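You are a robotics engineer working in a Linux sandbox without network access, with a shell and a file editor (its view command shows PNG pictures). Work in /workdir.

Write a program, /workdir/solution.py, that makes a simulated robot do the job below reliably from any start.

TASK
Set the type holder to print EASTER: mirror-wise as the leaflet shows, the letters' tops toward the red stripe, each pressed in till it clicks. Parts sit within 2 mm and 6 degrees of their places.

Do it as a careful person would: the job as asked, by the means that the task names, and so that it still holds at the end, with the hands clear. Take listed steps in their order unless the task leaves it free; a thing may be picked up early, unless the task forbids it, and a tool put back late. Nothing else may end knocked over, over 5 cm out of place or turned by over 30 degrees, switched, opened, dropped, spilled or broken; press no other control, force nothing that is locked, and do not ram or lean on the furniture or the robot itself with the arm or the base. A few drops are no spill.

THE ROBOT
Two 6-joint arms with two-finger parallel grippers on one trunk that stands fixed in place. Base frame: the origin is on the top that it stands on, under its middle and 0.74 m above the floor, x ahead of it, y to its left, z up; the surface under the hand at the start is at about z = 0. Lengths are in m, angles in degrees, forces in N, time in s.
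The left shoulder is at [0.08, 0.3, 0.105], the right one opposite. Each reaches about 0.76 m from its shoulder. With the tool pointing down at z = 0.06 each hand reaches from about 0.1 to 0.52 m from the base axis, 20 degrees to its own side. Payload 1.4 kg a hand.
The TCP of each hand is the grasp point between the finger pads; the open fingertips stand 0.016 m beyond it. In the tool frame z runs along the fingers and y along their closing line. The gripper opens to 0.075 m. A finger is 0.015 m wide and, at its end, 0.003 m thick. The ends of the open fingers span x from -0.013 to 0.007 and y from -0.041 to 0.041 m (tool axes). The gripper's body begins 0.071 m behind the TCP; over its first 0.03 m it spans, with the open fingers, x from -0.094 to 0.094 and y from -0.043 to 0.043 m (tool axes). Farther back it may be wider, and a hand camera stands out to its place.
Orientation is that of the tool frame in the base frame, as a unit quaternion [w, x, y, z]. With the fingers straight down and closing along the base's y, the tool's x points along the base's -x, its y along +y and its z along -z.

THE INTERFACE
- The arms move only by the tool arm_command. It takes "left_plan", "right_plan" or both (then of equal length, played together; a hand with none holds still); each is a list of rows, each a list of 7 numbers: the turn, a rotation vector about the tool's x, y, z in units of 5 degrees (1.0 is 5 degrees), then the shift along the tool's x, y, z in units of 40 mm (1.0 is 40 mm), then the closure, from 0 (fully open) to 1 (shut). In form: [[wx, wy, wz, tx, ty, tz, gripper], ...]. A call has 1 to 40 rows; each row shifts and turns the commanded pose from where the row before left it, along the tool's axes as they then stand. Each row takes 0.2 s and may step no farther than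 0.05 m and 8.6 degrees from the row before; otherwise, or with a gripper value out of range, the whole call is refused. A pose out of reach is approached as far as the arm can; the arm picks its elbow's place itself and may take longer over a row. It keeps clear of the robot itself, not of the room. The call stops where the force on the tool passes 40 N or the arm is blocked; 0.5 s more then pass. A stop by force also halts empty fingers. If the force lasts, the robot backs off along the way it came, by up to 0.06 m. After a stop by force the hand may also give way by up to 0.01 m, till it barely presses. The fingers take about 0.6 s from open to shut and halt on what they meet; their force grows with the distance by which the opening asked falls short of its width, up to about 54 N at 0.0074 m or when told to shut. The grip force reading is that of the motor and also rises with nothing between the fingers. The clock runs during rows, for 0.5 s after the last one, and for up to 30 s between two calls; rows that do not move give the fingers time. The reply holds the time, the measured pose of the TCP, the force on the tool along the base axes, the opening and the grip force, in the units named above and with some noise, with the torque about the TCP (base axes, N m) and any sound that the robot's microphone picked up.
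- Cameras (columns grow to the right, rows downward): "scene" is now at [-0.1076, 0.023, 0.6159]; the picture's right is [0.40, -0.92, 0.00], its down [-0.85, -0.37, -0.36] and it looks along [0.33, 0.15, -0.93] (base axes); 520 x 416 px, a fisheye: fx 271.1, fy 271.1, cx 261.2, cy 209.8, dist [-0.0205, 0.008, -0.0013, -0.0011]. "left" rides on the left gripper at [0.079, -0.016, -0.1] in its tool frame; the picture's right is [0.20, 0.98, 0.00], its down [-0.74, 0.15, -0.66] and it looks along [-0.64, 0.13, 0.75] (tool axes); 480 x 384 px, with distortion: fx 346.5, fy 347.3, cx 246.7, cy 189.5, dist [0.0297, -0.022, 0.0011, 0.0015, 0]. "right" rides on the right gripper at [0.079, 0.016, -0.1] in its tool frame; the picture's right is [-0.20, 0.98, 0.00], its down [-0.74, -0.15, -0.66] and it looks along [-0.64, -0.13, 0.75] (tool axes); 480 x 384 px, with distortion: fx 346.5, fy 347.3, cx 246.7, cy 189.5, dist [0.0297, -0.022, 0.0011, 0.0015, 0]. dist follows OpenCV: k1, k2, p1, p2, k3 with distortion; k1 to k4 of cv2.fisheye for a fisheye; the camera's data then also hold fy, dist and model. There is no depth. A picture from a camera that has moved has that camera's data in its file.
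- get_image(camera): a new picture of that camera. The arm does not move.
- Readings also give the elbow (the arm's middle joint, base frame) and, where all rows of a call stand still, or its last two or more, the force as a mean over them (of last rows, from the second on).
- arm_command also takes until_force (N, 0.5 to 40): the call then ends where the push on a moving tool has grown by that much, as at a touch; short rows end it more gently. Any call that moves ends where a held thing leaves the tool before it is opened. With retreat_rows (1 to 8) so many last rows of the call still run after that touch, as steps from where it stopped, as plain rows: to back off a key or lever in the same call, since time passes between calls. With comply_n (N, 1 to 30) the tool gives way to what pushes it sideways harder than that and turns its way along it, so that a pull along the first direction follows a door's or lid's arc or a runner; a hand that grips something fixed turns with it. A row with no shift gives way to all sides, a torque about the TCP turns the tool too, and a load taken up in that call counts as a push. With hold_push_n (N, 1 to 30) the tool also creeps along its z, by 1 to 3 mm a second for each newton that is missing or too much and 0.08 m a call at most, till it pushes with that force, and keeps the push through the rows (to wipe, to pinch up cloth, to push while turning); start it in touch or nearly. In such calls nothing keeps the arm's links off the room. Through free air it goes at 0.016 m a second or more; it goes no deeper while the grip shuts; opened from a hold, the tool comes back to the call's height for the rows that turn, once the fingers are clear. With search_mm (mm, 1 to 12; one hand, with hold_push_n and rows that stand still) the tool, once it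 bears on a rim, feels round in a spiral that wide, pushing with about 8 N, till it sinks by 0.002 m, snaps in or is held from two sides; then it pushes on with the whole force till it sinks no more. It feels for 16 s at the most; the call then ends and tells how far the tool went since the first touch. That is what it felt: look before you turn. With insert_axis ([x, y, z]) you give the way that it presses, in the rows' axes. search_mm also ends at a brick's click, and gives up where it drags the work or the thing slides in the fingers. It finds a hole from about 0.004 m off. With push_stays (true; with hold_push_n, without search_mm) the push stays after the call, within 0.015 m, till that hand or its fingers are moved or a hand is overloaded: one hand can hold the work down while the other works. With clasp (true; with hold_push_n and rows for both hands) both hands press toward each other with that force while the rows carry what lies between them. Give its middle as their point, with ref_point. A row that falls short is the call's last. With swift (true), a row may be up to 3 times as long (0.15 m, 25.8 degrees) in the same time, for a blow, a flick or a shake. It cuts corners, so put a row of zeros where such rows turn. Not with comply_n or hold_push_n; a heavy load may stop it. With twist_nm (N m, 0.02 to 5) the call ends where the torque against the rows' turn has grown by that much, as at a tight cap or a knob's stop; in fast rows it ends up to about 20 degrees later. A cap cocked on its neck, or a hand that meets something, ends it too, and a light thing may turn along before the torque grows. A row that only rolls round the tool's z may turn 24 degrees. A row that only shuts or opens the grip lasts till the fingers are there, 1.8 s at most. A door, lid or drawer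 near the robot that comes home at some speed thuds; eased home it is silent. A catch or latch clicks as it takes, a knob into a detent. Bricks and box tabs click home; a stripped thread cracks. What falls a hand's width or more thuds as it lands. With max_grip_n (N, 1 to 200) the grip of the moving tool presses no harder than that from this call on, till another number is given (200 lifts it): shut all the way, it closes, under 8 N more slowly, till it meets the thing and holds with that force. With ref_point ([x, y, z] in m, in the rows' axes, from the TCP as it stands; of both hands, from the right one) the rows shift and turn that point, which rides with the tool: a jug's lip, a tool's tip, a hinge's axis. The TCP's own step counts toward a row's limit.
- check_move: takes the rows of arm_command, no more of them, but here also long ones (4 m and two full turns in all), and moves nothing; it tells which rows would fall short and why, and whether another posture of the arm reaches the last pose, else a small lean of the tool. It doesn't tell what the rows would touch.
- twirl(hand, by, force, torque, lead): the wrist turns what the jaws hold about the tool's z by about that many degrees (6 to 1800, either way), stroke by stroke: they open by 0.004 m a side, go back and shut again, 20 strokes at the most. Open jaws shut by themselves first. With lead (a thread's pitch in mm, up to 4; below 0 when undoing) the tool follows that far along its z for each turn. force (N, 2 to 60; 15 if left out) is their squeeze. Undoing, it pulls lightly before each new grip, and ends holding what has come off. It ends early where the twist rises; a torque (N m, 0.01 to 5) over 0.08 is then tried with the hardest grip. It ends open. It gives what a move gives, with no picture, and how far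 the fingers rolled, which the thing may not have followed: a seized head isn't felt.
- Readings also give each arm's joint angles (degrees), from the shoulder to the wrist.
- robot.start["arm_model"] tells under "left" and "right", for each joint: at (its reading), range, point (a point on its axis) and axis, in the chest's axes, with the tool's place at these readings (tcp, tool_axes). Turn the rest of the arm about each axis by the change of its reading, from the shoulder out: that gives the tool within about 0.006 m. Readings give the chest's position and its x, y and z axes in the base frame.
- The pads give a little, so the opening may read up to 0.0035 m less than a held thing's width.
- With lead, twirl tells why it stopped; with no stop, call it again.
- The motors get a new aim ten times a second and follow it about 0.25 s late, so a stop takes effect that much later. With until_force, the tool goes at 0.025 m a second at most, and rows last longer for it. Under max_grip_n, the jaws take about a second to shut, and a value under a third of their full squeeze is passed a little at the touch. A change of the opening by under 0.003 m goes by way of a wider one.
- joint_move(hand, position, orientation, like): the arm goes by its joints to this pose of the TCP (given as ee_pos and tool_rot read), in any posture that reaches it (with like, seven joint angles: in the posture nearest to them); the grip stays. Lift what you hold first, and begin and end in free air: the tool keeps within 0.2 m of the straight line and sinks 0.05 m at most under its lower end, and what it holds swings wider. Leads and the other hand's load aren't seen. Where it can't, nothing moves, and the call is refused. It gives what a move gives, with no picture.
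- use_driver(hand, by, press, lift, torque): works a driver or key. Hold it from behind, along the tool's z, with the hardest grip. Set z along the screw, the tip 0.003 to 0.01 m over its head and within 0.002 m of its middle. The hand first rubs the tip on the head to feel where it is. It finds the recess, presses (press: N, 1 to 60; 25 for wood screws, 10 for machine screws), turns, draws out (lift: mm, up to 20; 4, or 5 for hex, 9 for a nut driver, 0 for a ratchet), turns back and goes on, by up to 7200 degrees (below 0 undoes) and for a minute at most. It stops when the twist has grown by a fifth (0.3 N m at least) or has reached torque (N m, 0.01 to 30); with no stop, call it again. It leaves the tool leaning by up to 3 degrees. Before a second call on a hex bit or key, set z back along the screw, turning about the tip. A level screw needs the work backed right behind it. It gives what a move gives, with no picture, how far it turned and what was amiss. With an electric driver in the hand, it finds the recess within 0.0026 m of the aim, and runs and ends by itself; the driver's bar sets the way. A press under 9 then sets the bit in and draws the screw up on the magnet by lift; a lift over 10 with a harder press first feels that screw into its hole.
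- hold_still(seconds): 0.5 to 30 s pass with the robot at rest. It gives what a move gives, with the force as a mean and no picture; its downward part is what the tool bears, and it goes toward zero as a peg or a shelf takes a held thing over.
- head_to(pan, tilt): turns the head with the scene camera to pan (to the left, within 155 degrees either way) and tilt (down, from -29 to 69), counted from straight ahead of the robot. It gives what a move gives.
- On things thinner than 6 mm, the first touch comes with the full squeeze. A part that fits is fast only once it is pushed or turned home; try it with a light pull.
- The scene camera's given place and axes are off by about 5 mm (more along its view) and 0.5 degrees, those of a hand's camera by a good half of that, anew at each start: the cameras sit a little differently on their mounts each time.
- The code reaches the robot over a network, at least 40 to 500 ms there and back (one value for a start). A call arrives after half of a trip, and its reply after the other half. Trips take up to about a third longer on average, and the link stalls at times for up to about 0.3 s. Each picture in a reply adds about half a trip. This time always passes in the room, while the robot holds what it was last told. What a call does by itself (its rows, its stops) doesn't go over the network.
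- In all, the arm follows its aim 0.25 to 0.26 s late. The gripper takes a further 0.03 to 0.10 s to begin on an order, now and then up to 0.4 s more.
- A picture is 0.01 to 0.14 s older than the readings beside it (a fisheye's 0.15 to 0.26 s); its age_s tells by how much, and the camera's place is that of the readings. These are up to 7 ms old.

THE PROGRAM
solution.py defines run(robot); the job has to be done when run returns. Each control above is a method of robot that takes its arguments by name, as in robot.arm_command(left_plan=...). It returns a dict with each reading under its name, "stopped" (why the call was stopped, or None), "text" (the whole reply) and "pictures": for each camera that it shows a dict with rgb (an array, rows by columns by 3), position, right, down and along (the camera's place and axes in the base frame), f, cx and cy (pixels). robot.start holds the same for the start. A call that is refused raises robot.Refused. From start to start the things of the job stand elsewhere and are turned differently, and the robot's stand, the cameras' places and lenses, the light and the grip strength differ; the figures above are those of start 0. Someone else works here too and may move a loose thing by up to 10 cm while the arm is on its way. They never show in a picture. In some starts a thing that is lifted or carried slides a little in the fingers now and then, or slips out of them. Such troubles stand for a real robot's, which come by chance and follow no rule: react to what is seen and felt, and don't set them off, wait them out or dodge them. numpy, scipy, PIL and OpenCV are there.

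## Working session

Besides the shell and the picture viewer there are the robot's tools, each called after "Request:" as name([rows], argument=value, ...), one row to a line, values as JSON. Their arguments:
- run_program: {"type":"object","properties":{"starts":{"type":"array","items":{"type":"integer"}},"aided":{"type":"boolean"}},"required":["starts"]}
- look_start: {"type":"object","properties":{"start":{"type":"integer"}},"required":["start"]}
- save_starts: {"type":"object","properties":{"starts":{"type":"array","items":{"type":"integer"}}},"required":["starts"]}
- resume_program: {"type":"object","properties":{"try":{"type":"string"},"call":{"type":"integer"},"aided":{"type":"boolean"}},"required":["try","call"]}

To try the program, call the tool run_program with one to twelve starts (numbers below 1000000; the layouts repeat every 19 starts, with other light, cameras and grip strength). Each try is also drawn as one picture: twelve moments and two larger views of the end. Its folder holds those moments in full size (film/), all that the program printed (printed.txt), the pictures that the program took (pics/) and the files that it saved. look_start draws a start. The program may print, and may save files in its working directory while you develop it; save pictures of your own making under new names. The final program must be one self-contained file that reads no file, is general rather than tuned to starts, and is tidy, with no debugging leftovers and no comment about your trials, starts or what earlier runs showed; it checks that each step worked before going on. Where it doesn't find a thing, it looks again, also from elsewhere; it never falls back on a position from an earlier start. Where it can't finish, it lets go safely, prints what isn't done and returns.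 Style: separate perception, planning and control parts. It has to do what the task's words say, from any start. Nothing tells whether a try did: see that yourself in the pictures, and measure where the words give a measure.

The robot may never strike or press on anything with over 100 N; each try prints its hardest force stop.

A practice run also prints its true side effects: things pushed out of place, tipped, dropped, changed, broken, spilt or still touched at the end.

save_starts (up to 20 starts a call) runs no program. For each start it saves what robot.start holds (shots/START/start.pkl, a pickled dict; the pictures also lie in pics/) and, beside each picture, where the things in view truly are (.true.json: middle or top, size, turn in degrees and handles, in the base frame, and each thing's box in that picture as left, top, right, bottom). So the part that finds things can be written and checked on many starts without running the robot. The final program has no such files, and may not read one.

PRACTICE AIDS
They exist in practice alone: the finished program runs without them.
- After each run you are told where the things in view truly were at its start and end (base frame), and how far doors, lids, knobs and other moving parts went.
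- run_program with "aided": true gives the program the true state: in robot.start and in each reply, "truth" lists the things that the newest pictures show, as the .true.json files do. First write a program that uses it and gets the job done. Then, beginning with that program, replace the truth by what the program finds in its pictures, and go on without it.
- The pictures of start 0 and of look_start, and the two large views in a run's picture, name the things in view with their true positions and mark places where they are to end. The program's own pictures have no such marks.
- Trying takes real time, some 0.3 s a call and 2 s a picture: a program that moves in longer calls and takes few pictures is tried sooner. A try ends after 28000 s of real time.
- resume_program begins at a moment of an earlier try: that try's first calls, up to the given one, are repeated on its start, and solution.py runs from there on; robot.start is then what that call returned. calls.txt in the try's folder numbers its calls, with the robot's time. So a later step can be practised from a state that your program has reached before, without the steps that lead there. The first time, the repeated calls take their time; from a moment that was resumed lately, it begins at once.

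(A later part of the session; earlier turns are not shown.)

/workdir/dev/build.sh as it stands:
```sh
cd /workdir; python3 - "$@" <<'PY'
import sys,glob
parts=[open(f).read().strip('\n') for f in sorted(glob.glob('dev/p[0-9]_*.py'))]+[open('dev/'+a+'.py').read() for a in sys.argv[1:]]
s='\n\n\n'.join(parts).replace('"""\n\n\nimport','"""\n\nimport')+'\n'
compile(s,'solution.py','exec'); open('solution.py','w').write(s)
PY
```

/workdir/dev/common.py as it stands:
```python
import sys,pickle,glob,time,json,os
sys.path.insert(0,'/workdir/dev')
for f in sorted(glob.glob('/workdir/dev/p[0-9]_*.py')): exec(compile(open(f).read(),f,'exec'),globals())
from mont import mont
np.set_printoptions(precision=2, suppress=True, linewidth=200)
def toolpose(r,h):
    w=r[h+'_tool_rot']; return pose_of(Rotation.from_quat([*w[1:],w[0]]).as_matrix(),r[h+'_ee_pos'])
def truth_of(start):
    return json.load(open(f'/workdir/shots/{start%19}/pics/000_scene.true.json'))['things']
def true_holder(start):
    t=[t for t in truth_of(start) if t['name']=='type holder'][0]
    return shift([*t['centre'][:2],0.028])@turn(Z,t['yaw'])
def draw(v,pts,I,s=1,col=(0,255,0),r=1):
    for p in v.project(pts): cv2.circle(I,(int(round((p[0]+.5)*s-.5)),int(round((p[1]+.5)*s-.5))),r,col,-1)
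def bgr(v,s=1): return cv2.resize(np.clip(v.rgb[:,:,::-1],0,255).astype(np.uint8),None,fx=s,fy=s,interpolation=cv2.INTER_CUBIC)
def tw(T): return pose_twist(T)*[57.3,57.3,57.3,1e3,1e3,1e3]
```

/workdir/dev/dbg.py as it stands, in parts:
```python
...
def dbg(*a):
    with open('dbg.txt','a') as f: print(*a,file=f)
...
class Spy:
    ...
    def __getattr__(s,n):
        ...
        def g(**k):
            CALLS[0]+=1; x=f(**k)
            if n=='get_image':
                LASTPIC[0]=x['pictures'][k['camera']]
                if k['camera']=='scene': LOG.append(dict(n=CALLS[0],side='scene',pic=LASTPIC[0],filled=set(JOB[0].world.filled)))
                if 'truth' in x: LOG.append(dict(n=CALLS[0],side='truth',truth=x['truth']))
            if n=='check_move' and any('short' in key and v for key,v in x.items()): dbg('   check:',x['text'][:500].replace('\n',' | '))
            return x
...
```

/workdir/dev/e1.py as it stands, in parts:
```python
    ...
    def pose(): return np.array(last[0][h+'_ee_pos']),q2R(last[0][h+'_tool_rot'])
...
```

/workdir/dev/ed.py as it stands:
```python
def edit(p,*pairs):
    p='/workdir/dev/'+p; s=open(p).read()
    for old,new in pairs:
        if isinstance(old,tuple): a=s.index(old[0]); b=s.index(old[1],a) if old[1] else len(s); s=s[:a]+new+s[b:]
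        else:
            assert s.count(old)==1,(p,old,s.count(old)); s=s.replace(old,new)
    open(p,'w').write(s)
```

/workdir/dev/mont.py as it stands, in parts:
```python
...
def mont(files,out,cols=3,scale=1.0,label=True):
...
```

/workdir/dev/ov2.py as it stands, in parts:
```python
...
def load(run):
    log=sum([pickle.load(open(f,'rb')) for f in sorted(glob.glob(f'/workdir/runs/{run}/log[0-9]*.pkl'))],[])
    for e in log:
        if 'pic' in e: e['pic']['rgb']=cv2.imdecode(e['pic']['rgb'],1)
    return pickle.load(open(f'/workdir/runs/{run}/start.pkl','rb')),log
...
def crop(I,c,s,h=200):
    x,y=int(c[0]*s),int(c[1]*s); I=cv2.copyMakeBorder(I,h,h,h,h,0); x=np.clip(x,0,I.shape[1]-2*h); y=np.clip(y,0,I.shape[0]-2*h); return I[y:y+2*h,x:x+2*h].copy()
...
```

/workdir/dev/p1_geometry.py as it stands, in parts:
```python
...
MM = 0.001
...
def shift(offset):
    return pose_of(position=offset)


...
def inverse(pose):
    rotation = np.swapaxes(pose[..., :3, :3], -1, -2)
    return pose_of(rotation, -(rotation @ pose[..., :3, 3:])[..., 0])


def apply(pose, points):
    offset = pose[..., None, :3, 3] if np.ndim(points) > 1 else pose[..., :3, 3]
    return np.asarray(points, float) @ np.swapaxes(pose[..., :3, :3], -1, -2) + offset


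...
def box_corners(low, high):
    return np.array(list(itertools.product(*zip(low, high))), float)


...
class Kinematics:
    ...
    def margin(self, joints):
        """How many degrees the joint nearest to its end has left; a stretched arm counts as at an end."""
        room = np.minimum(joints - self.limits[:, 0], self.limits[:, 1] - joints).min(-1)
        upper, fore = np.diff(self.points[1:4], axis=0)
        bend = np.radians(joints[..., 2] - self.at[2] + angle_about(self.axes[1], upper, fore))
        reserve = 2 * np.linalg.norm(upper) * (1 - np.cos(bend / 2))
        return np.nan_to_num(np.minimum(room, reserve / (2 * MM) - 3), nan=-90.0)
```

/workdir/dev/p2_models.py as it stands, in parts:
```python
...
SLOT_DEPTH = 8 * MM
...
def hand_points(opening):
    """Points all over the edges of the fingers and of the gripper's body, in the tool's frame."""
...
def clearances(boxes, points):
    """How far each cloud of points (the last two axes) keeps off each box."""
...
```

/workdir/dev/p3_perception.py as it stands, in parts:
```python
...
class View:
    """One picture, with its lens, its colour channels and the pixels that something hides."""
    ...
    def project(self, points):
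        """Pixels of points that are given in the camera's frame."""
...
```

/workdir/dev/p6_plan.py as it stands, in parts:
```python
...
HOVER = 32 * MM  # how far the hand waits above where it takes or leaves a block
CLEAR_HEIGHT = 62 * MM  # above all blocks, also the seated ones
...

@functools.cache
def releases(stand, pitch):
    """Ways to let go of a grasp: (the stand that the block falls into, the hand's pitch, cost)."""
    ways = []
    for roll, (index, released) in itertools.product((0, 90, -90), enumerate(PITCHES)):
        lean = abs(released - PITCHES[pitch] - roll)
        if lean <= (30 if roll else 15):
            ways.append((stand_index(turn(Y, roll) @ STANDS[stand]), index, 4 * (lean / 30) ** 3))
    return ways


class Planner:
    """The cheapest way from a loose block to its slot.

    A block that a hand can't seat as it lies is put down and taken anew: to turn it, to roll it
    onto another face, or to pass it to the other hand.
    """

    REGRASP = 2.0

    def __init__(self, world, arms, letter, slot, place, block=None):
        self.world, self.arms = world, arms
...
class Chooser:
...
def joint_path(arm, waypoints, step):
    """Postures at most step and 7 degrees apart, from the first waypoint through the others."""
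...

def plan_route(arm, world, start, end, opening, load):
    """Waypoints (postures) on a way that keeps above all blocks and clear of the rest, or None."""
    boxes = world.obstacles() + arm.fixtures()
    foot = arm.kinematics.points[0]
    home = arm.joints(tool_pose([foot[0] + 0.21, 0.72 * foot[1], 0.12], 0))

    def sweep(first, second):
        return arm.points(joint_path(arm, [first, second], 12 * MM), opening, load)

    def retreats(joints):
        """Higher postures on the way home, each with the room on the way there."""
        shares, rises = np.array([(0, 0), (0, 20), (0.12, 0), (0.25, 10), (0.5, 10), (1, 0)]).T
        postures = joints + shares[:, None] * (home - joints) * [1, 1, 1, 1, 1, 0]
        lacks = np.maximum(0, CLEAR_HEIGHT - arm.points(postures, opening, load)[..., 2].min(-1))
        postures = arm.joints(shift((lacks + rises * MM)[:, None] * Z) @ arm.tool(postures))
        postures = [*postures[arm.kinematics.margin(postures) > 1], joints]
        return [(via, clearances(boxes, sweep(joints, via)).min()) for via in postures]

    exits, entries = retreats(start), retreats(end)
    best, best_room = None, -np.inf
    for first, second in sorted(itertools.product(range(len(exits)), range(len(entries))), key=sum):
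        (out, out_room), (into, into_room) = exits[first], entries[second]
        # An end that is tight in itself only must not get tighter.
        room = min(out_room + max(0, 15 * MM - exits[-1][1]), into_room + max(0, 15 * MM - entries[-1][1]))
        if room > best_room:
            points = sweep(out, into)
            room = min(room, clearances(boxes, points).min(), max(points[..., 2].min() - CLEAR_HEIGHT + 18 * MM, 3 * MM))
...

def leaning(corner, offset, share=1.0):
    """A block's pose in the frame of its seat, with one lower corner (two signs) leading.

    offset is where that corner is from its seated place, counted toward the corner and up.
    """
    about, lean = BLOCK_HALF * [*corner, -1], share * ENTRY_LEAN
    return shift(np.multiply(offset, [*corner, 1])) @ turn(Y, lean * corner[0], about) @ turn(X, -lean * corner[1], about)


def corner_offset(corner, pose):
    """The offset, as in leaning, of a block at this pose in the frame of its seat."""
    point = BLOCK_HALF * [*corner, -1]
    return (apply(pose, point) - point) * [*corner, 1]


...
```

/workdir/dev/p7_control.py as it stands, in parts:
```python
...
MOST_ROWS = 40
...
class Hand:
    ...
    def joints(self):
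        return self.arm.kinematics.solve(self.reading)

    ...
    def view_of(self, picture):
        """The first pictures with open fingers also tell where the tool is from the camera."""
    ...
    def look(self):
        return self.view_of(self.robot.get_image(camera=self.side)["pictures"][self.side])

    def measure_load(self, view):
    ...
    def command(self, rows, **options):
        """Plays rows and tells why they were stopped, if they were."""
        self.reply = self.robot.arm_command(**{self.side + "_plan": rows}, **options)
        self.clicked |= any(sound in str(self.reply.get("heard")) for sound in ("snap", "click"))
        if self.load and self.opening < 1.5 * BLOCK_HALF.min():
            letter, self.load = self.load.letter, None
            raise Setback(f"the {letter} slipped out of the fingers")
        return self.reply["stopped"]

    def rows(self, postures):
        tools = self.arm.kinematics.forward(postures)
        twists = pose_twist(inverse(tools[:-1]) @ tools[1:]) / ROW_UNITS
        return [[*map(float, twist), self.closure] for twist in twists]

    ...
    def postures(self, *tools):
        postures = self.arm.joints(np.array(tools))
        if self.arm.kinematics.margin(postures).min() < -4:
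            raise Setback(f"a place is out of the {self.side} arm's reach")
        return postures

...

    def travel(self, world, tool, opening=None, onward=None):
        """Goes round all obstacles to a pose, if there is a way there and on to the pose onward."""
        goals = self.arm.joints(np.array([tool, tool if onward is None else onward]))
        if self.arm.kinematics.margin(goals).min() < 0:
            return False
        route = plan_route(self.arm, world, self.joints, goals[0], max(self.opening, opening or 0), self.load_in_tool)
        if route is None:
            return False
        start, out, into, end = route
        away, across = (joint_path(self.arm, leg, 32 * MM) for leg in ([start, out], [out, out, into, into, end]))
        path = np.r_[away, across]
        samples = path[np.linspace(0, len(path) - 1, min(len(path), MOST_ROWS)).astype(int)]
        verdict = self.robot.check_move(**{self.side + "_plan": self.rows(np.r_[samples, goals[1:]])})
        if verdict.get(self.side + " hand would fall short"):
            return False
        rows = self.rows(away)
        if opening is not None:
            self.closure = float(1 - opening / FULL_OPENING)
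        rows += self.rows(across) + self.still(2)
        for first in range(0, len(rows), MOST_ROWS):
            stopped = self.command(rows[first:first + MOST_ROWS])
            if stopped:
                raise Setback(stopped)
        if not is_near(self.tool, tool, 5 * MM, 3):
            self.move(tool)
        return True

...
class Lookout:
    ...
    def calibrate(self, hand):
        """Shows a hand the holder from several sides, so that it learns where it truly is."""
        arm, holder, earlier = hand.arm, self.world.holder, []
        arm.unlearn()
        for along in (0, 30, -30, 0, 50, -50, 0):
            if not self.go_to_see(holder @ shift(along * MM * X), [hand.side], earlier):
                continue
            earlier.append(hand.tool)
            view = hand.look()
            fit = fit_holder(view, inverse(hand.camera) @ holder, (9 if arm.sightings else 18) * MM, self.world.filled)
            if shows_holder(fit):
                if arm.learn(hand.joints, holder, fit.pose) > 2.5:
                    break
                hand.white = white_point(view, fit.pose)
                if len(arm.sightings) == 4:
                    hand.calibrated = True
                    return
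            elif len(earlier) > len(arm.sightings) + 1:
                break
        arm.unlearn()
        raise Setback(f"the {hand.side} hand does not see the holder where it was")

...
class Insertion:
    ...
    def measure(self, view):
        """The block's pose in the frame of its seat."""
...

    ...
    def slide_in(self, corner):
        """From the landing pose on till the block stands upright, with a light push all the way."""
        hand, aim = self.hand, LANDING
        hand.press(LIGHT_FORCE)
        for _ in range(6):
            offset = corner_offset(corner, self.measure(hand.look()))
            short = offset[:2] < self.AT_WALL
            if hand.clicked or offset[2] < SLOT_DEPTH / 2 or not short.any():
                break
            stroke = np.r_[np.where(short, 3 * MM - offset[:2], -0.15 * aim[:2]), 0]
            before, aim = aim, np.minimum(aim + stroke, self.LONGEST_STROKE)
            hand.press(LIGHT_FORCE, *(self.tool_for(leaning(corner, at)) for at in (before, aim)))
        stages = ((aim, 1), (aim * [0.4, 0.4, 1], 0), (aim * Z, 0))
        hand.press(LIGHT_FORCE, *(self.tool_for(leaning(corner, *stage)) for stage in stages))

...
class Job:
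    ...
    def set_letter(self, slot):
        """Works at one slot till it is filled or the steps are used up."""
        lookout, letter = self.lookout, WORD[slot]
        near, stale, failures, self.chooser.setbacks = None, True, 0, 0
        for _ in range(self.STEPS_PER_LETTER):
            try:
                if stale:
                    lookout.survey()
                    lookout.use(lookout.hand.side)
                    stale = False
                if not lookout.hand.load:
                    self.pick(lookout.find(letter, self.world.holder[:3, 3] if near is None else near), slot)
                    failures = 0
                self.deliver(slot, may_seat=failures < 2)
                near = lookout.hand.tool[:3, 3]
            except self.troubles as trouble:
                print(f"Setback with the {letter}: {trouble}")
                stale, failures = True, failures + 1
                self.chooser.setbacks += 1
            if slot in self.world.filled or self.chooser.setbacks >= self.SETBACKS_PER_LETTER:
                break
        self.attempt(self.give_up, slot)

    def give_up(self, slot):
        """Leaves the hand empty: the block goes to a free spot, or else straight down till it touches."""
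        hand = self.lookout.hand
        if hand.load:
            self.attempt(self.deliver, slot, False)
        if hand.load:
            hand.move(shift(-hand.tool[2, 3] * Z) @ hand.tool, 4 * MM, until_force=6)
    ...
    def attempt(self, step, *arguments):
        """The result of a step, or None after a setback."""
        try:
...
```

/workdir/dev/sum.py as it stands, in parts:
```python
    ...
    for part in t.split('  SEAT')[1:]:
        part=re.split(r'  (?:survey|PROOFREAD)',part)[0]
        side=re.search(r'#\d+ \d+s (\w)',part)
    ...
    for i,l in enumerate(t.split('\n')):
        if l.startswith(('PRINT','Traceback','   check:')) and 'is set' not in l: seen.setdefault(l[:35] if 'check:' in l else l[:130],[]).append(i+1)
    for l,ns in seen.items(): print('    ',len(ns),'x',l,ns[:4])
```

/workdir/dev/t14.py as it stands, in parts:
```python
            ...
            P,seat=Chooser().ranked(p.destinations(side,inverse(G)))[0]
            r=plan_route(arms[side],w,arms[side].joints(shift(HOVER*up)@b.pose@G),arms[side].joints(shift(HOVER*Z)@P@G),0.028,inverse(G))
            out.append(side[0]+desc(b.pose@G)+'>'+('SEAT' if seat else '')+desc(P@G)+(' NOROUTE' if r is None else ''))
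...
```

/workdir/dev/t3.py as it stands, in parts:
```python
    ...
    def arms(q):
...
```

```bash
cd /workdir/dev; python3 - <<'E'
from ed import edit
edit('p6_plan.py',
('''def plan_route(arm, world, start, end, opening, load):
    """Waypoints (postures) on a way that keeps above all blocks and clear of the rest, or None."""''',
'''def plan_routes(arm, world, start, end, opening, load):
    """Ways that keep above all blocks and clear of the rest, each as four postures.

    Each further way begins and ends otherwise than those before it, if it can.
    """'''),
(("    exits, entries = retreats(start), retreats(end)","def leaning("),'''    @functools.cache
    def room(pair):
        (out, out_room), (into, into_room) = exits[pair[0]], entries[pair[1]]
        # An end that is tight in itself only must not get tighter.
        ends = min(out_room + max(0, 15 * MM - exits[-1][1]), into_room + max(0, 15 * MM - entries[-1][1]))
        points = sweep(out, into)
        headroom = max(points[..., 2].min() - CLEAR_HEIGHT + 18 * MM, 3 * MM)
        return min(ends, headroom, clearances(boxes, points).min())

    exits, entries = retreats(start), retreats(end)
    pairs = sorted(itertools.product(range(len(exits)), range(len(entries))), key=sum)
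    while pairs:
        best = next((pair for pair in pairs if room(pair) > 13 * MM), None) or max(pairs, key=room)
        if room(best) <= 0:
            return
        yield start, exits[best[0]][0], entries[best[1]][0], end
        pairs.remove(best)
        pairs.sort(key=lambda pair: np.equal(pair, best).sum())


'''))
edit('p7_control.py',
(("    def travel(self","        rows = self.rows(away)"),'''    def free_way(self, world, goals, opening):
        """Postures on a way to the first goal that the robot finds free, also on to the second; or None.

        The way comes in two parts: away from where the hand is, and on from there.
        """
        routes = plan_routes(self.arm, world, self.joints, goals[0], opening, self.load_in_tool)
        for start, out, into, end in itertools.islice(routes, 4):
            parts = [joint_path(self.arm, leg, 32 * MM) for leg in ([start, out], [out, out, into, into, end])]
            path = np.concatenate(parts)
            samples = path[np.linspace(0, len(path) - 1, min(len(path), MOST_ROWS)).astype(int)]
            verdict = self.robot.check_move(**{self.side + "_plan": self.rows(np.r_[samples, goals[1:]])})
            if not verdict.get(self.side + " hand would fall short"):
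                return parts
        return None

    def travel(self, world, tool, opening=None, onward=None):
        """Goes round all obstacles to a pose, if there is a way there and on to the pose onward."""
        goals = self.arm.joints(np.array([tool, tool if onward is None else onward]))
        if self.arm.kinematics.margin(goals).min() < 0:
            return False
        way = self.free_way(world, goals, max(self.opening, opening or 0))
        if way is None:
            return False
        away, across = way
'''),
('''        return self.view_of(self.robot.get_image(camera=self.side)["pictures"][self.side])
''','''        reply = self.robot.get_image(camera=self.side)
        self.listen(reply)
        return self.view_of(reply["pictures"][self.side])

    def listen(self, reply):
        self.clicked |= any(sound in str(reply.get("heard")) for sound in ("snap", "click"))
'''),
('''        self.clicked |= any(sound in str(self.reply.get("heard")) for sound in ("snap", "click"))
''','''        self.listen(self.reply)
'''),
('''            offset = corner_offset(corner, self.measure(hand.look()))
            short = offset[:2] < self.AT_WALL
            if hand.clicked or offset[2] < SLOT_DEPTH / 2 or not short.any():
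                break
''','''            view = hand.look()
            if hand.clicked:
                break
            offset = corner_offset(corner, self.measure(view))
            short = offset[:2] < self.AT_WALL
            if offset[2] < SLOT_DEPTH / 4 or not short.any():
                break
'''),
('''        self.attempt(self.give_up, slot)

    def give_up(self, slot):
        """Leaves the hand empty: the block goes to a free spot, or else straight down till it touches."""
        hand = self.lookout.hand
        if hand.load:
            self.attempt(self.deliver, slot, False)
''','''        if lookout.hand.load:
            self.attempt(self.give_up, slot)

    def give_up(self, slot):
        """Leaves the hand empty: the block goes to a free spot, or else straight down till it touches."""
        hand = self.lookout.hand
        self.attempt(self.deliver, slot, False)
'''))
edit('t14.py',("r=plan_route(arms[side],w,arms[side].joints(shift(HOVER*up)@b.pose@G),arms[side].joints(shift(HOVER*Z)@P@G),0.028,inverse(G))","r=next(plan_routes(arms[side],w,arms[side].joints(shift(HOVER*up)@b.pose@G),arms[side].joints(shift(HOVER*Z)@P@G),0.028,inverse(G)),None)"))
edit('dbg.py',("            if n=='get_image':\n","            if n!='arm_command' and x.get('heard'): dbg('   HEARD in',n,x['heard'])\n            if n=='get_image':\n"))
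edit('sum.py',("(?:survey|PROOFREAD)","(?:survey|PROOFREAD|FIND)"),("'   check:'))","'   check:','   HEARD'))"))
E
cd ..; python3 dev/t14.py 10 17 | grep -E "NO|picks|Err"; sh dev/build.sh dbg
```

```text
   6 picks 17.1s
   10 picks 17.2s
```

Request:
run_program(starts=[67,86,38,39,40,41,42,46,47,53,54,55])

```text
start 67: the program ran to its end; ended at 1107 s after 413 calls; force stops 0; side effects: none; picture: runs/016_start67/film.png
truly, at the start (base frame, m): letter e block middle [0.352, 0.018, 0.02], turned 47.0 degrees; letter a block middle [0.248, -0.084, 0.02], turned 54.0 degrees; letter s block middle [0.386, -0.063, 0.02], turned -43.0 degrees; letter t block middle [0.142, -0.309, 0.014], turned 142.0 degrees; letter e block middle [0.228, 0.118, 0.018], turned 43.0 degrees; letter r block middle [0.346, 0.075, 0.02], turned 121.0 degrees; letter y block middle [0.39, -0.385, 0.02], turned -90.0 degrees; letter p block middle [0.295, -0.32, 0.02], turned -90.0 degrees; project board middle [0.34, -0.17, 0.003], turned -90.0 degrees; type holder middle [0.315, -0.17, 0.017], turned -90.0 degrees; letter stamp leaflet middle [0.582, -0.158, 0.133], turned -93.0 degrees
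truly, at the end (base frame, m): letter e block middle [0.314, -0.237, 0.034], turned -91.0 degrees; letter a block middle [0.314, -0.21, 0.034], turned -91.0 degrees; letter s block middle [0.314, -0.183, 0.034], turned 89.0 degrees; letter t block middle [0.142, -0.309, 0.014], turned 142.0 degrees; letter e block middle [0.315, -0.13, 0.034], turned -90.0 degrees; letter r block middle [0.316, -0.103, 0.034], turned -91.0 degrees; egg-shaped soap middle [0.27, 0.49, 0.009], turned -170.0 degrees; letter p block middle [0.295, -0.32, 0.02], turned -90.0 degrees; letter y block middle [0.39, -0.385, 0.02], turned -90.0 degrees; type holder middle [0.315, -0.17, 0.017], turned -91.0 degrees; project board middle [0.34, -0.17, 0.003], turned -90.0 degrees
Setback with the T: no hand can take the T
Setback with the T: no hand can take the T
Setback with the T: no hand can take the T
Setback with the T: no hand can take the T
Setback with the T: no hand can take the T
Setback with the T: no hand can take the T
Setback with the T: no hand can take the T
Setback with the T: no hand can take the T
Setback with the T: no hand can take the T
Setback with the T: no hand can take the T
Setback with the T: no hand can take the T
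Setback with the T: no hand can take the T
Setback with the T: no hand can take the T
Setback with the T: no hand can take the T
Setback with the T: no hand can take the T
Setback with the T: no hand can take the T
Setback with the T: no hand can take the T
Setback with the T: no hand can take the T
Not done: letter 4 (T), not set.

start 86: the program ran to its end; ended at 717 s after 361 calls; force stops 0; side effects: none; picture: runs/016_start86/film.png
truly, at the start (base frame, m): letter e block middle [0.352, 0.018, 0.02], turned 47.0 degrees; letter a block middle [0.248, -0.084, 0.02], turned 54.0 degrees; letter s block middle [0.386, -0.063, 0.02], turned -43.0 degrees; letter t block middle [0.142, -0.309, 0.014], turned 142.0 degrees; letter e block middle [0.228, 0.118, 0.018], turned 43.0 degrees; letter r block middle [0.346, 0.075, 0.02], turned 121.0 degrees; letter y block middle [0.39, -0.385, 0.02], turned -90.0 degrees; letter p block middle [0.295, -0.32, 0.02], turned -90.0 degrees; project board middle [0.34, -0.17, 0.003], turned -90.0 degrees; type holder middle [0.315, -0.17, 0.017], turned -90.0 degrees; letter stamp leaflet middle [0.582, -0.158, 0.133], turned -93.0 degrees
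truly, at the end (base frame, m): letter e block middle [0.314, -0.238, 0.034], turned -91.0 degrees; letter a block middle [0.315, -0.211, 0.034], turned -91.0 degrees; letter s block middle [0.315, -0.184, 0.034], turned 90.0 degrees; letter t block middle [0.316, -0.157, 0.034], turned -91.0 degrees; letter e block middle [0.316, -0.13, 0.034], turned -91.0 degrees; letter r block middle [0.316, -0.103, 0.034], turned -91.0 degrees; egg-shaped soap middle [0.27, 0.49, 0.009], turned -170.0 degrees; letter p block middle [0.295, -0.32, 0.02], turned -90.0 degrees; letter y block middle [0.39, -0.385, 0.02], turned -90.0 degrees; type holder middle [0.315, -0.17, 0.017], turned -91.0 degrees; project board middle [0.34, -0.17, 0.003], turned -90.0 degrees
Setback with the E: the right hand does not see the holder where it was
Setback with the E: the right hand does not see the holder where it was
Setback with the E: the E is not where it was
EASTER is set: each letter clicked in and was seen in its slot.

start 38: the program ran to its end; ended at 643 s after 315 calls; force stops 0; side effects: none; picture: runs/016_start38/film.png
truly, at the start (base frame, m): letter e block middle [0.199, 0.233, 0.02], turned -18.0 degrees; letter a block middle [0.19, 0.088, 0.02], turned -138.0 degrees; letter s block middle [0.185, -0.109, 0.02], turned -142.0 degrees; letter t block middle [0.376, -0.135, 0.02], turned 75.0 degrees; letter e block middle [0.084, 0.041, 0.014], turned -96.0 degrees; letter r block middle [0.29, 0.152, 0.02], turned -53.0 degrees; letter y block middle [0.34, -0.235, 0.02], turned -90.0 degrees; letter p block middle [0.245, -0.17, 0.02], turned -90.0 degrees; letter stamp leaflet middle [0.557, 0.078, 0.133], turned -93.0 degrees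; glue bottle middle [0.63, -0.5, 0.088], turned -110.0 degrees; project board middle [0.29, -0.02, 0.003], turned -90.0 degrees; type holder middle [0.265, -0.02, 0.017], turned -90.0 degrees; masking tape middle [0.52, -0.58, 0.013], turned 110.0 degrees; egg-shaped soap middle [0.22, 0.64, 0.009], turned -170.0 degrees
truly, at the end (base frame, m): letter e block middle [0.264, 0.021, 0.034], turned -90.0 degrees; letter a block middle [0.264, -0.06, 0.034], turned -90.0 degrees; letter s block middle [0.264, -0.033, 0.034], turned -90.0 degrees; letter t block middle [0.264, -0.006, 0.034], turned -90.0 degrees; letter e block middle [0.264, -0.087, 0.034], turned -91.0 degrees; letter r block middle [0.265, 0.048, 0.034], turned -90.0 degrees; letter y block middle [0.34, -0.235, 0.02], turned -90.0 degrees; letter p block middle [0.245, -0.17, 0.02], turned -90.0 degrees; masking tape middle [0.52, -0.58, 0.013], turned 110.0 degrees; glue bottle middle [0.63, -0.5, 0.088], turned -110.0 degrees; type holder middle [0.264, -0.02, 0.017], turned -90.0 degrees
EASTER is set: each letter clicked in and was seen in its slot.

start 39: the program ran to its end; ended at 798 s after 450 calls; force stops 0; side effects: none; picture: runs/016_start39/film.png
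truly, at the start (base frame, m): letter e block middle [0.342, 0.241, 0.014], turned -134.0 degrees; letter a block middle [0.383, -0.062, 0.02], turned 34.0 degrees; letter s block middle [0.374, -0.014, 0.02], turned -17.0 degrees; letter t block middle [0.262, -0.063, 0.02], turned 179.0 degrees; letter e block middle [0.189, 0.051, 0.011], turned -163.0 degrees; letter r block middle [0.421, -0.109, 0.02], turned -88.0 degrees; letter y block middle [0.39, -0.285, 0.02], turned -90.0 degrees; letter p block middle [0.295, -0.22, 0.02], turned -90.0 degrees; project board middle [0.34, -0.07, 0.003], turned -90.0 degrees; type holder middle [0.315, -0.07, 0.017], turned -90.0 degrees; letter stamp leaflet middle [0.603, -0.114, 0.133], turned -87.0 degrees; egg-shaped soap middle [0.27, 0.59, 0.009], turned -170.0 degrees; glue bottle middle [0.68, -0.55, 0.088], turned -110.0 degrees; masking tape middle [0.57, -0.63, 0.013], turned 110.0 degrees
truly, at the end (base frame, m): letter e block middle [0.315, -0.031, 0.034], turned -89.0 degrees; letter a block middle [0.315, -0.112, 0.034], turned -89.0 degrees; letter s block middle [0.315, -0.085, 0.034], turned 89.0 degrees; letter t block middle [0.315, -0.058, 0.034], turned -89.0 degrees; letter e block middle [0.315, -0.139, 0.034], turned -90.0 degrees; letter r block middle [0.315, -0.004, 0.034], turned -89.0 degrees; letter y block middle [0.39, -0.285, 0.02], turned -90.0 degrees; letter p block middle [0.295, -0.22, 0.02], turned -90.0 degrees; type holder middle [0.315, -0.072, 0.017], turned -90.0 degrees; project board middle [0.34, -0.07, 0.003], turned -90.0 degrees; masking tape middle [0.57, -0.63, 0.013], turned 110.0 degrees
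Setback with the E: the E is not where it was
Setback with the E: the fingers met something on their way to the E
Setback with the E: the E is not where it was
Setback with the E: the holder is not where it was
EASTER is set: each letter clicked in and was seen in its slot.

start 40: the program ran to its end; ended at 787 s after 370 calls; force stops 0; side effects: none; picture: runs/016_start40/film.png
truly, at the start (base frame, m): letter e block middle [0.257, -0.169, 0.02], turned -151.0 degrees; letter a block middle [0.403, -0.083, 0.02], turned 67.0 degrees; letter s block middle [0.481, 0.171, 0.011], turned -142.0 degrees; letter t block middle [0.244, -0.036, 0.02], turned -79.0 degrees; letter e block middle [0.446, -0.273, 0.02], turned 108.0 degrees; letter r block middle [0.272, 0.02, 0.02], turned 175.0 degrees; letter y block middle [0.39, -0.335, 0.02], turned -90.0 degrees; letter p block middle [0.295, -0.27, 0.02], turned -90.0 degrees; project board middle [0.34, -0.12, 0.003], turned -90.0 degrees; type holder middle [0.315, -0.12, 0.017], turned -90.0 degrees; letter stamp leaflet middle [0.593, -0.176, 0.133], turned -93.0 degrees; egg-shaped soap middle [0.27, 0.54, 0.009], turned -170.0 degrees; glue bottle middle [0.68, -0.6, 0.088], turned -110.0 degrees; masking tape middle [0.57, -0.68, 0.013], turned 110.0 degrees
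truly, at the end (base frame, m): letter e block middle [0.315, -0.187, 0.034], turned -90.0 degrees; letter a block middle [0.315, -0.16, 0.034], turned -90.0 degrees; letter s block middle [0.315, -0.133, 0.034], turned -90.0 degrees; letter t block middle [0.315, -0.106, 0.034], turned -90.0 degrees; letter e block middle [0.315, -0.079, 0.034], turned -90.0 degrees; letter r block middle [0.316, -0.052, 0.034], turned -90.0 degrees; egg-shaped soap middle [0.27, 0.54, 0.009], turned -170.0 degrees; letter p block middle [0.295, -0.27, 0.02], turned -90.0 degrees; letter y block middle [0.39, -0.335, 0.02], turned -90.0 degrees; type holder middle [0.315, -0.12, 0.017], turned -90.0 degrees; project board middle [0.34, -0.12, 0.003], turned -90.0 degrees; masking tape middle [0.57, -0.68, 0.013], turned 110.0 degrees
Setback with the T: the T slipped out of the fingers
Setback: the holder is not where it was
EASTER is set: each letter clicked in and was seen in its slot.

start 41: the program ran to its end; ended at 787 s after 398 calls; force stops 0; side effects: none; picture: runs/016_start41/film.png
truly, at the start (base frame, m): letter e block middle [0.247, 0.107, 0.02], turned -70.0 degrees; letter a block middle [0.451, -0.292, 0.02], turned 148.0 degrees; letter s block middle [0.391, -0.185, 0.02], turned -101.0 degrees; letter t block middle [0.44, -0.038, 0.02], turned 154.0 degrees; letter e block middle [0.226, 0.157, 0.02], turned 106.0 degrees; letter r block middle [0.187, -0.134, 0.011], turned 165.0 degrees; letter y block middle [0.39, -0.335, 0.02], turned -90.0 degrees; letter p block middle [0.295, -0.27, 0.02], turned -90.0 degrees; project board middle [0.34, -0.12, 0.003], turned -90.0 degrees; type holder middle [0.315, -0.12, 0.017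], turned -90.0 degrees; letter stamp leaflet middle [0.609, -0.133, 0.133], turned -95.0 degrees; egg-shaped soap middle [0.27, 0.54, 0.009], turned -170.0 degrees; glue bottle middle [0.68, -0.6, 0.088], turned -110.0 degrees
truly, at the end (base frame, m): letter e block middle [0.316, -0.188, 0.034], turned -89.0 degrees; letter a block middle [0.316, -0.161, 0.034], turned -89.0 degrees; letter s block middle [0.316, -0.134, 0.034], turned -89.0 degrees; letter t block middle [0.315, -0.107, 0.034], turned -90.0 degrees; letter e block middle [0.315, -0.08, 0.034], turned -90.0 degrees; letter r block middle [0.315, -0.053, 0.034], turned -89.0 degrees; egg-shaped soap middle [0.27, 0.54, 0.009], turned -170.0 degrees; letter p block middle [0.295, -0.27, 0.02], turned -90.0 degrees; letter y block middle [0.39, -0.335, 0.02], turned -90.0 degrees; type holder middle [0.315, -0.12, 0.017], turned -89.0 degrees; project board middle [0.34, -0.12, 0.003], turned -90.0 degrees; masking tape middle [0.57, -0.68, 0.013], turned 110.0 degrees
Setback with the R: the R is not where it was
Setback with the R: the R is not where it was
Setback with the R: the R is not where it was
Setback with the R: the R is not where it was
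EASTER is set: each letter clicked in and was seen in its slot.

start 42: the program ran to its end; ended at 713 s after 386 calls; force stops 0; side effects: none; picture: runs/016_start42/film.png
truly, at the start (base frame, m): letter e block middle [0.38, -0.159, 0.02], turned -91.0 degrees; letter a block middle [0.251, -0.229, 0.02], turned 50.0 degrees; letter s block middle [0.387, 0.224, 0.014], turned -75.0 degrees; letter t block middle [0.453, -0.145, 0.02], turned -9.0 degrees; letter e block middle [0.384, -0.078, 0.02], turned 110.0 degrees; letter r block middle [0.35, 0.138, 0.02], turned -115.0 degrees; letter y block middle [0.39, -0.285, 0.02], turned -90.0 degrees; letter p block middle [0.295, -0.22, 0.02], turned -90.0 degrees; letter stamp leaflet middle [0.595, -0.143, 0.133], turned -89.0 degrees; project board middle [0.34, -0.07, 0.003], turned -90.0 degrees; type holder middle [0.315, -0.07, 0.017], turned -90.0 degrees; egg-shaped soap middle [0.27, 0.59, 0.009], turned -170.0 degrees; glue bottle middle [0.68, -0.55, 0.088], turned -110.0 degrees; masking tape middle [0.57, -0.63, 0.013], turned 110.0 degrees
truly, at the end (base frame, m): letter e block middle [0.315, -0.029, 0.034], turned -90.0 degrees; letter a block middle [0.315, -0.11, 0.034], turned -90.0 degrees; letter s block middle [0.315, -0.083, 0.034], turned -89.0 degrees; letter t block middle [0.315, -0.056, 0.034], turned -89.0 degrees; letter e block middle [0.315, -0.137, 0.034], turned -90.0 degrees; letter r block middle [0.315, -0.002, 0.034], turned -90.0 degrees; letter y block middle [0.39, -0.285, 0.02], turned -90.0 degrees; letter p block middle [0.295, -0.22, 0.02], turned -90.0 degrees; masking tape middle [0.57, -0.63, 0.013], turned 110.0 degrees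; type holder middle [0.315, -0.07, 0.017], turned -90.0 degrees; project board middle [0.34, -0.07, 0.003], turned -90.0 degrees
Setback with the A: the A is not where it was
Setback with the R: the R is not where it was
Setback with the R: the R is not where it was
EASTER is set: each letter clicked in and was seen in its slot.

start 46: the program ran to its end; ended at 738 s after 421 calls; force stops 0; side effects: none; picture: runs/016_start46/film.png
truly, at the start (base frame, m): letter e block middle [0.191, 0.133, 0.02], turned 74.0 degrees; letter s block middle [0.34, -0.141, 0.02], turned -106.0 degrees; letter t block middle [0.15, -0.015, 0.011], turned 13.0 degrees; letter e block middle [0.217, 0.209, 0.014], turned 176.0 degrees; letter r block middle [0.377, 0.049, 0.02], turned 60.0 degrees; letter y block middle [0.34, -0.335, 0.02], turned -90.0 degrees; letter stamp leaflet middle [0.553, -0.191, 0.133], turned -90.0 degrees; letter p block middle [0.245, -0.27, 0.02], turned -90.0 degrees; project board middle [0.29, -0.12, 0.003], turned -90.0 degrees; type holder middle [0.265, -0.12, 0.017], turned -90.0 degrees; egg-shaped soap middle [0.22, 0.54, 0.009], turned -170.0 degrees; glue bottle middle [0.63, -0.6, 0.088], turned -110.0 degrees
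truly, at the end (base frame, m): letter e block middle [0.264, -0.187, 0.034], turned -90.0 degrees; letter a block middle [0.264, -0.16, 0.034], turned -90.0 degrees; letter s block middle [0.264, -0.133, 0.034], turned 90.0 degrees; letter t block middle [0.264, -0.106, 0.034], turned -90.0 degrees; letter e block middle [0.264, -0.079, 0.034], turned -90.0 degrees; letter r block middle [0.264, -0.052, 0.034], turned -90.0 degrees; letter y block middle [0.34, -0.335, 0.02], turned -90.0 degrees; letter p block middle [0.245, -0.27, 0.02], turned -90.0 degrees; type holder middle [0.264, -0.12, 0.017], turned -90.0 degrees; project board middle [0.29, -0.12, 0.003], turned -90.0 degrees; masking tape middle [0.52, -0.68, 0.013], turned 110.0 degrees; letter stamp leaflet middle [0.553, -0.191, 0.133], turned -90.0 degrees; glue bottle middle [0.63, -0.6, 0.088], turned -110.0 degrees
Setback with the A: the A is not where it was
Setback with the A: the A is not where it was
Setback with the S: the S slipped out of the fingers
EASTER is set: each letter clicked in and was seen in its slot.

start 47: the program ran to its end; ended at 429 s after 239 calls; force stops 0; side effects: none; picture: runs/016_start47/film.png
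truly, at the start (base frame, m): letter e block middle [0.233, -0.194, 0.02], turned 173.0 degrees; letter a block middle [0.205, -0.297, 0.017], turned 121.0 degrees; letter s block middle [0.435, -0.188, 0.02], turned 87.0 degrees; letter e block middle [0.431, 0.04, 0.02], turned -137.0 degrees; letter r block middle [0.28, -0.005, 0.02], turned -8.0 degrees; project board middle [0.34, -0.22, 0.003], turned -90.0 degrees; type holder middle [0.315, -0.22, 0.017], turned -90.0 degrees; letter p block middle [0.295, -0.37, 0.02], turned -90.0 degrees; letter y block middle [0.39, -0.435, 0.02], turned -90.0 degrees; letter stamp leaflet middle [0.575, -0.28, 0.133], turned -91.0 degrees
truly, at the end (base frame, m): letter e block middle [0.314, -0.287, 0.034], turned -90.0 degrees; letter a block middle [0.315, -0.26, 0.034], turned -90.0 degrees; letter s block middle [0.315, -0.233, 0.034], turned 89.0 degrees; letter t block middle [0.315, -0.206, 0.034], turned -90.0 degrees; letter e block middle [0.315, -0.179, 0.034], turned -91.0 degrees; letter r block middle [0.316, -0.152, 0.034], turned -91.0 degrees; egg-shaped soap middle [0.27, 0.44, 0.009], turned -170.0 degrees; letter p block middle [0.295, -0.37, 0.02], turned -90.0 degrees; letter y block middle [0.39, -0.435, 0.02], turned -90.0 degrees; type holder middle [0.315, -0.219, 0.017], turned -91.0 degrees; project board middle [0.34, -0.22, 0.003], turned -90.0 degrees; letter stamp leaflet middle [0.575, -0.28, 0.133], turned -91.0 degrees
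EASTER is set: each letter clicked in and was seen in its slot.

start 53: the program ran to its end; ended at 612 s after 336 calls; force stops 0; side effects: none; picture: runs/016_start53/film.png
truly, at the start (base frame, m): letter e block middle [0.394, 0.152, 0.014], turned 144.0 degrees; letter s block middle [0.185, -0.174, 0.02], turned 68.0 degrees; letter t block middle [0.345, -0.2, 0.02], turned -19.0 degrees; letter e block middle [0.078, -0.15, 0.014], turned -26.0 degrees; letter r block middle [0.389, -0.126, 0.02], turned 170.0 degrees; letter y block middle [0.34, -0.385, 0.02], turned -90.0 degrees; letter p block middle [0.245, -0.32, 0.02], turned -90.0 degrees; project board middle [0.29, -0.17, 0.003], turned -90.0 degrees; type holder middle [0.265, -0.17, 0.017], turned -90.0 degrees; letter stamp leaflet middle [0.553, -0.072, 0.133], turned -88.0 degrees; egg-shaped soap middle [0.22, 0.49, 0.009], turned -170.0 degrees; glue bottle middle [0.63, -0.65, 0.088], turned -110.0 degrees
truly, at the end (base frame, m): letter e block middle [0.266, -0.129, 0.034], turned -91.0 degrees; letter a block middle [0.265, -0.21, 0.034], turned -90.0 degrees; letter s block middle [0.265, -0.183, 0.034], turned 89.0 degrees; letter t block middle [0.266, -0.156, 0.034], turned -90.0 degrees; letter e block middle [0.265, -0.237, 0.034], turned -91.0 degrees; letter r block middle [0.266, -0.102, 0.034], turned -90.0 degrees; egg-shaped soap middle [0.22, 0.49, 0.009], turned -170.0 degrees; letter p block middle [0.245, -0.32, 0.02], turned -90.0 degrees; letter y block middle [0.34, -0.385, 0.02], turned -90.0 degrees; type holder middle [0.266, -0.17, 0.017], turned -91.0 degrees; project board middle [0.29, -0.17, 0.003], turned -90.0 degrees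; masking tape middle [0.52, -0.73, 0.013], turned 110.0 degrees
Setback with the E: the E slipped out of the fingers
Setback with the E: stopped in row 1 (right hand): the held thing left the tool; the commanded pose is now the measured one
Setback with the E: no hand can take the E
EASTER is set: each letter clicked in and was seen in its slot.

start 54: the program ran to its end; ended at 508 s after 249 calls; force stops 0; side effects: none; picture: runs/016_start54/film.png
truly, at the start (base frame, m): letter e block middle [0.352, 0.04, 0.02], turned -82.0 degrees; letter a block middle [0.349, -0.113, 0.02], turned -75.0 degrees; letter s block middle [0.353, -0.299, 0.02], turned 120.0 degrees; letter t block middle [0.382, -0.225, 0.02], turned 131.0 degrees; letter e block middle [0.207, -0.188, 0.02], turned -85.0 degrees; letter r block middle [0.205, 0.104, 0.014], turned 2.0 degrees; letter stamp leaflet middle [0.553, -0.227, 0.133], turned -85.0 degrees; project board middle [0.29, -0.22, 0.003], turned -90.0 degrees; letter y block middle [0.34, -0.435, 0.02], turned -90.0 degrees; type holder middle [0.265, -0.22, 0.017], turned -90.0 degrees; letter p block middle [0.245, -0.37, 0.02], turned -90.0 degrees
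truly, at the end (base frame, m): letter e block middle [0.265, -0.18, 0.034], turned -89.0 degrees; letter a block middle [0.266, -0.261, 0.034], turned -90.0 degrees; letter s block middle [0.266, -0.234, 0.034], turned -90.0 degrees; letter t block middle [0.266, -0.207, 0.034], turned -89.0 degrees; letter e block middle [0.266, -0.288, 0.034], turned -89.0 degrees; letter r block middle [0.265, -0.153, 0.034], turned -90.0 degrees; egg-shaped soap middle [0.22, 0.44, 0.009], turned -170.0 degrees; letter p block middle [0.245, -0.37, 0.02], turned -90.0 degrees; letter y block middle [0.34, -0.435, 0.02], turned -90.0 degrees; type holder middle [0.266, -0.22, 0.017], turned -90.0 degrees; project board middle [0.29, -0.22, 0.003], turned -90.0 degrees; letter stamp leaflet middle [0.553, -0.227, 0.133], turned -85.0 degrees
EASTER is set: each letter clicked in and was seen in its slot.

start 55: the program ran to its end; ended at 790 s after 405 calls; force stops 0; side effects: none; picture: runs/016_start55/film.png
truly, at the start (base frame, m): letter e block middle [0.109, 0.061, 0.017], turned -116.0 degrees; letter a block middle [0.351, -0.244, 0.02], turned 148.0 degrees; letter s block middle [0.098, -0.041, 0.011], turned 164.0 degrees; letter t block middle [0.277, -0.123, 0.02], turned 31.0 degrees; letter e block middle [0.348, -0.071, 0.02], turned 96.0 degrees; letter r block middle [0.125, 0.009, 0.02], turned 119.0 degrees; letter y block middle [0.29, -0.335, 0.02], turned -90.0 degrees; letter stamp leaflet middle [0.494, -0.157, 0.133], turned -89.0 degrees; letter p block middle [0.195, -0.27, 0.02], turned -90.0 degrees; project board middle [0.24, -0.12, 0.003], turned -90.0 degrees; type holder middle [0.215, -0.12, 0.017], turned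 -90.0 degrees; egg-shaped soap middle [0.17, 0.54, 0.009], turned -170.0 degrees; glue bottle middle [0.58, -0.6, 0.088], turned -110.0 degrees; masking tape middle [0.47, -0.68, 0.013], turned 110.0 degrees
truly, at the end (base frame, m): letter e block middle [0.216, -0.08, 0.034], turned -91.0 degrees; letter a block middle [0.215, -0.161, 0.034], turned -91.0 degrees; letter s block middle [0.215, -0.134, 0.034], turned 88.0 degrees; letter t block middle [0.215, -0.107, 0.034], turned -92.0 degrees; letter e block middle [0.214, -0.188, 0.034], turned -91.0 degrees; letter r block middle [0.216, -0.053, 0.034], turned -91.0 degrees; letter y block middle [0.29, -0.335, 0.02], turned -90.0 degrees; letter p block middle [0.195, -0.27, 0.02], turned -90.0 degrees; type holder middle [0.215, -0.12, 0.017], turned -91.0 degrees; project board middle [0.24, -0.12, 0.003], turned -90.0 degrees; masking tape middle [0.47, -0.68, 0.013], turned 110.0 degrees; glue bottle middle [0.58, -0.6, 0.088], turned -110.0 degrees; letter stamp leaflet middle [0.494, -0.157, 0.133], turned -89.0 degrees
EASTER is set: each letter clicked in and was seen in its slot.
```

```bash
cd /workdir; python3 dev/sum.py 16; grep -n -A7 "PICK T" runs/016_start67/dbg.txt | grep -v "#[0-9]* [0-9]*s" | cut -c1-250 | head -30;  grep "seen T" runs/016_start67/dbg.txt | cut -c1-100 | head -20; grep -m3 survey runs/016_start67/dbg.txt
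```

```text
016_start38 picks 8 seats r1/3 r1/4 r1/3 r1/4 r1/3 l1/4 learn 0.70 0.98 ['69']
016_start39 picks 13 seats r1/4! r1/3 r1/3 r1/3 r1/4 r1/4 r1/3 learn 1.32 0.81 ['128']
     2 x PRINT Setback with the E: the E is not where it was [66, 108]
     1 x PRINT Setback with the E: the fingers met something on their way to the E [89]
     1 x PRINT Setback with the E: the holder is not where it was [221]
016_start40 picks 10 seats r1/3 r1/3 r1/3 r1/3 r1/3 r1/3 learn 0.80 0.76 ['118']
     1 x PRINT Setback with the T: the T slipped out of the fingers [317]
     1 x PRINT Setback: the holder is not where it was [497]
016_start41 picks 12 seats r1/3 r1/3 r1/3 r1/1 r1/3 r1/3 learn 0.97 1.07 ['127']
     4 x PRINT Setback with the R: the R is not where it was [362, 393, 416, 450]
016_start42 picks 13 seats r1/3 r1/4 r1/3 r1/4 r1/2 r1/3 learn 0.52 0.74 ['97']
     1 x PRINT Setback with the A: the A is not where it was [87]
     2 x PRINT Setback with the R: the R is not where it was [427, 442]
016_start46 picks 14 seats r1/3 r1/3 r1/3 r1/4 r1/3 l1/4 learn 0.49 0.67 ['128']
     2 x PRINT Setback with the A: the A is not where it was [84, 97]
     1 x PRINT Setback with the S: the S slipped out of the fingers [185]
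016_start47 picks 6 seats r1/4 r1/2 r1/2 r1/2 r1/3 r1/3 learn 0.53 ['79']
016_start53 picks 11 seats r1/3 r1/2 r1/2 r1/3 r1/2 r1/2 learn 0.55 1.19 ['97']
     4 x    check: right hand would fall sho [29, 30, 31, 32]
     1 x PRINT Setback with the E: the E slipped out of the fingers [43]
     1 x PRINT Setback with the E: stopped in row 1 (right hand): the held thing left the tool; the commanded pose is now the measured one [45]
     1 x PRINT Setback with the E: no hand can take the E [58]
016_start54 picks 6 seats r1/2 r1/3 r1/2 r1/3 r1/5 r1/2 learn 0.39 ['76']
016_start55 picks 10 seats r1/2 r1/4 r1/4 r1/6 l1/2 r1/3 learn 1.09 1.54 ['105']
016_start67 picks 24 seats r1/3 r1/2 r1/3 l1/4 r1/3 learn 0.79 0.87 ['187']
     18 x PRINT Setback with the T: no hand can take the T [229, 241, 253, 266]
     1 x PRINT Not done: letter 4 (T), not set. [584]
016_start86 picks 8 seats r1/3 r1/3 r1/3 r2/5 l1/4 r1/2 learn 0.60 0.78 0.87 ['110']
     2 x PRINT Setback with the E: the right hand does not see the holder where it was [20, 38]
     1 x PRINT Setback with the E: the E is not where it was [395]
228:  PICK T 3
229-PRINT Setback with the T: no hand can take the T
232-   travel left (216,455,120 y45 p0) True [ 0.7 -0.2  0.2 -0.9 -2.9  2. ]
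233-   #163 holder 0.88 302 True
234-  survey [ -91.2  321.2 -175.5] True True R(279,486) E(234,110) Y(393,-389) P(298,-322) R(349,69) T(142,-311)
235-  FIND T 
--
240:  PICK T 3
241-PRINT Setback with the T: no hand can take the T
244-   travel left (216,455,120 y45 p0) True [-0.2  0.1  0.2 -2.2 -1.8 -1.7]
245-   #172 holder 0.88 302 True
246-  survey [ -91.3  321.1 -175.5] True True R(279,486) E(234,110) Y(393,-389) P(298,-322) R(349,69) T(142,-311) A(264,468)
247-  FIND T 
--
252:  PICK T 3
253-PRINT Setback with the T: no hand can take the T
257-   travel left (216,455,120 y45 p0) True [0.2 0.2 0.1 0.4 0.7 0.1]
258-   #182 holder 0.88 305 True
259-  survey [ -91.3  321.1 -175.5] True True R(279,486) E(234,110) Y(393,-389) P(298,-322) R(349,69) T(142,-311)
--
265:  PICK T 3
266-PRINT Setback with the T: no hand can take the T
269-   travel left (216,455,120 y45 p0) True [-0.   0.1  0.2 -0.5 -0.8  0.5]
270-   #191 holder 0.88 302 True
271-  survey [ -91.3  321.2 -175.5] True True R(279,486) Y(393,-389) E(234,110) P(298,-322) R(349,69) T(142,-311)
272-  FIND T 
--
276:  PICK T 3
277-PRINT Setback with the T: no hand can take the T
279-   travel left (216,455,120 y45 p0) True [-0.1 -0.2  0.2 -1.1 -0.6 -0.3]
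   #159 seen T+2.34[  -0.4   -0.6  141.7  144.2 -314.2   12.6]
   #168 seen T+2.33[  -0.4   -1.   142.3  146.2 -313.1   11.9]
   #177 seen T+2.32[  -0.4   -0.9  142.   145.7 -313.3   11.8]
   #187 seen T+2.32[  -0.3   -0.8  142.3  146.3 -313.6   12.2]
   #195 seen T+2.29[  -0.6    0.1  139.8  147.4 -312.8   11.2]
   #202 seen T+2.32[  -0.7   -0.3  141.   145.1 -313.3   10.7]
   #210 seen T+2.30[  -0.4   -1.   141.8  145.9 -313.4   11.7]
   #220 seen T+2.31[  -0.3   -0.8  141.7  144.9 -313.7   11.9]
   #228 seen T+2.29[  -0.5   -0.4  141.3  145.  -312.5   12. ]
   #334 seen T+2.31[  -0.3   -0.7  142.   145.8 -313.6   12. ]
   #343 seen T+2.33[  -0.5   -0.6  141.8  145.5 -313.6   12. ]
   #352 seen T+2.33[  -0.4   -0.7  142.   145.9 -313.8   11.7]
   #361 seen T+2.33[  -0.3   -0.8  142.1  145.4 -313.4   12. ]
   #370 seen T+2.30[  -0.3   -0.8  141.7  145.7 -313.7   11.8]
   #378 seen T+2.35[   0.     0.1  140.5  146.2 -314.4   10.9]
   #386 seen T+2.33[  -0.3   -0.8  142.   145.5 -313.4   11.8]
   #394 seen T+2.31[   0.1   -0.4  139.8  147.2 -313.5   10.6]
   #401 seen T+2.30[  -0.5    0.2  141.   147.1 -313.2   10.4]
  survey [ -90.3  321.4 -175.3] True True R(279,486) E(234,110) Y(390,-389) S(392,-63) P(298,-322) R(349,69) E(357,18) A(249,-84) T(142,-311) A(267,466)
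  survey [ -90.5  321.7 -175.2] True True R(279,486) E(234,110) Y(390,-389) S(389,-66) P(298,-324) R(349,69) A(252,-84) T(142,-308)
  survey [ -90.5  321.6 -175.1] True True R(279,486) E(234,110) Y(393,-389) S(389,-66) P(298,-324) R(349,69) T(142,-308)
```

```bash
cd /workdir/dev; cat > t23.py <<'E'
from ov2 import *
import t14
ims=[]
for s_,side in ((0,'right'),(0,'left'),(12,'right'),(9,'left')):
    st=pickle.load(open(f'/workdir/shots/{s_}/start.pkl','rb'))
    v=View(st['pictures']['scene']); s=6
    T=inverse(v.read_pose)@toolpose(st,side)
    I=bgr(v,s); J=I.copy()
    draw(v,apply(T,hand_points(0.075)),I,s,(0,255,0),2)
    draw(v,apply(T,box_corners([-.094,-.043,-.101],[.094,.043,-.071])),I,s,(0,0,255),3)
    c=v.project(apply(T,np.array([0,0,-0.07])))
    ims+=[crop(J,c,s,280),crop(I,c,s,280)]
mont(ims,'/workdir/view/m.png',4)
E
python3 t23.py
```

```text
(no output)
```

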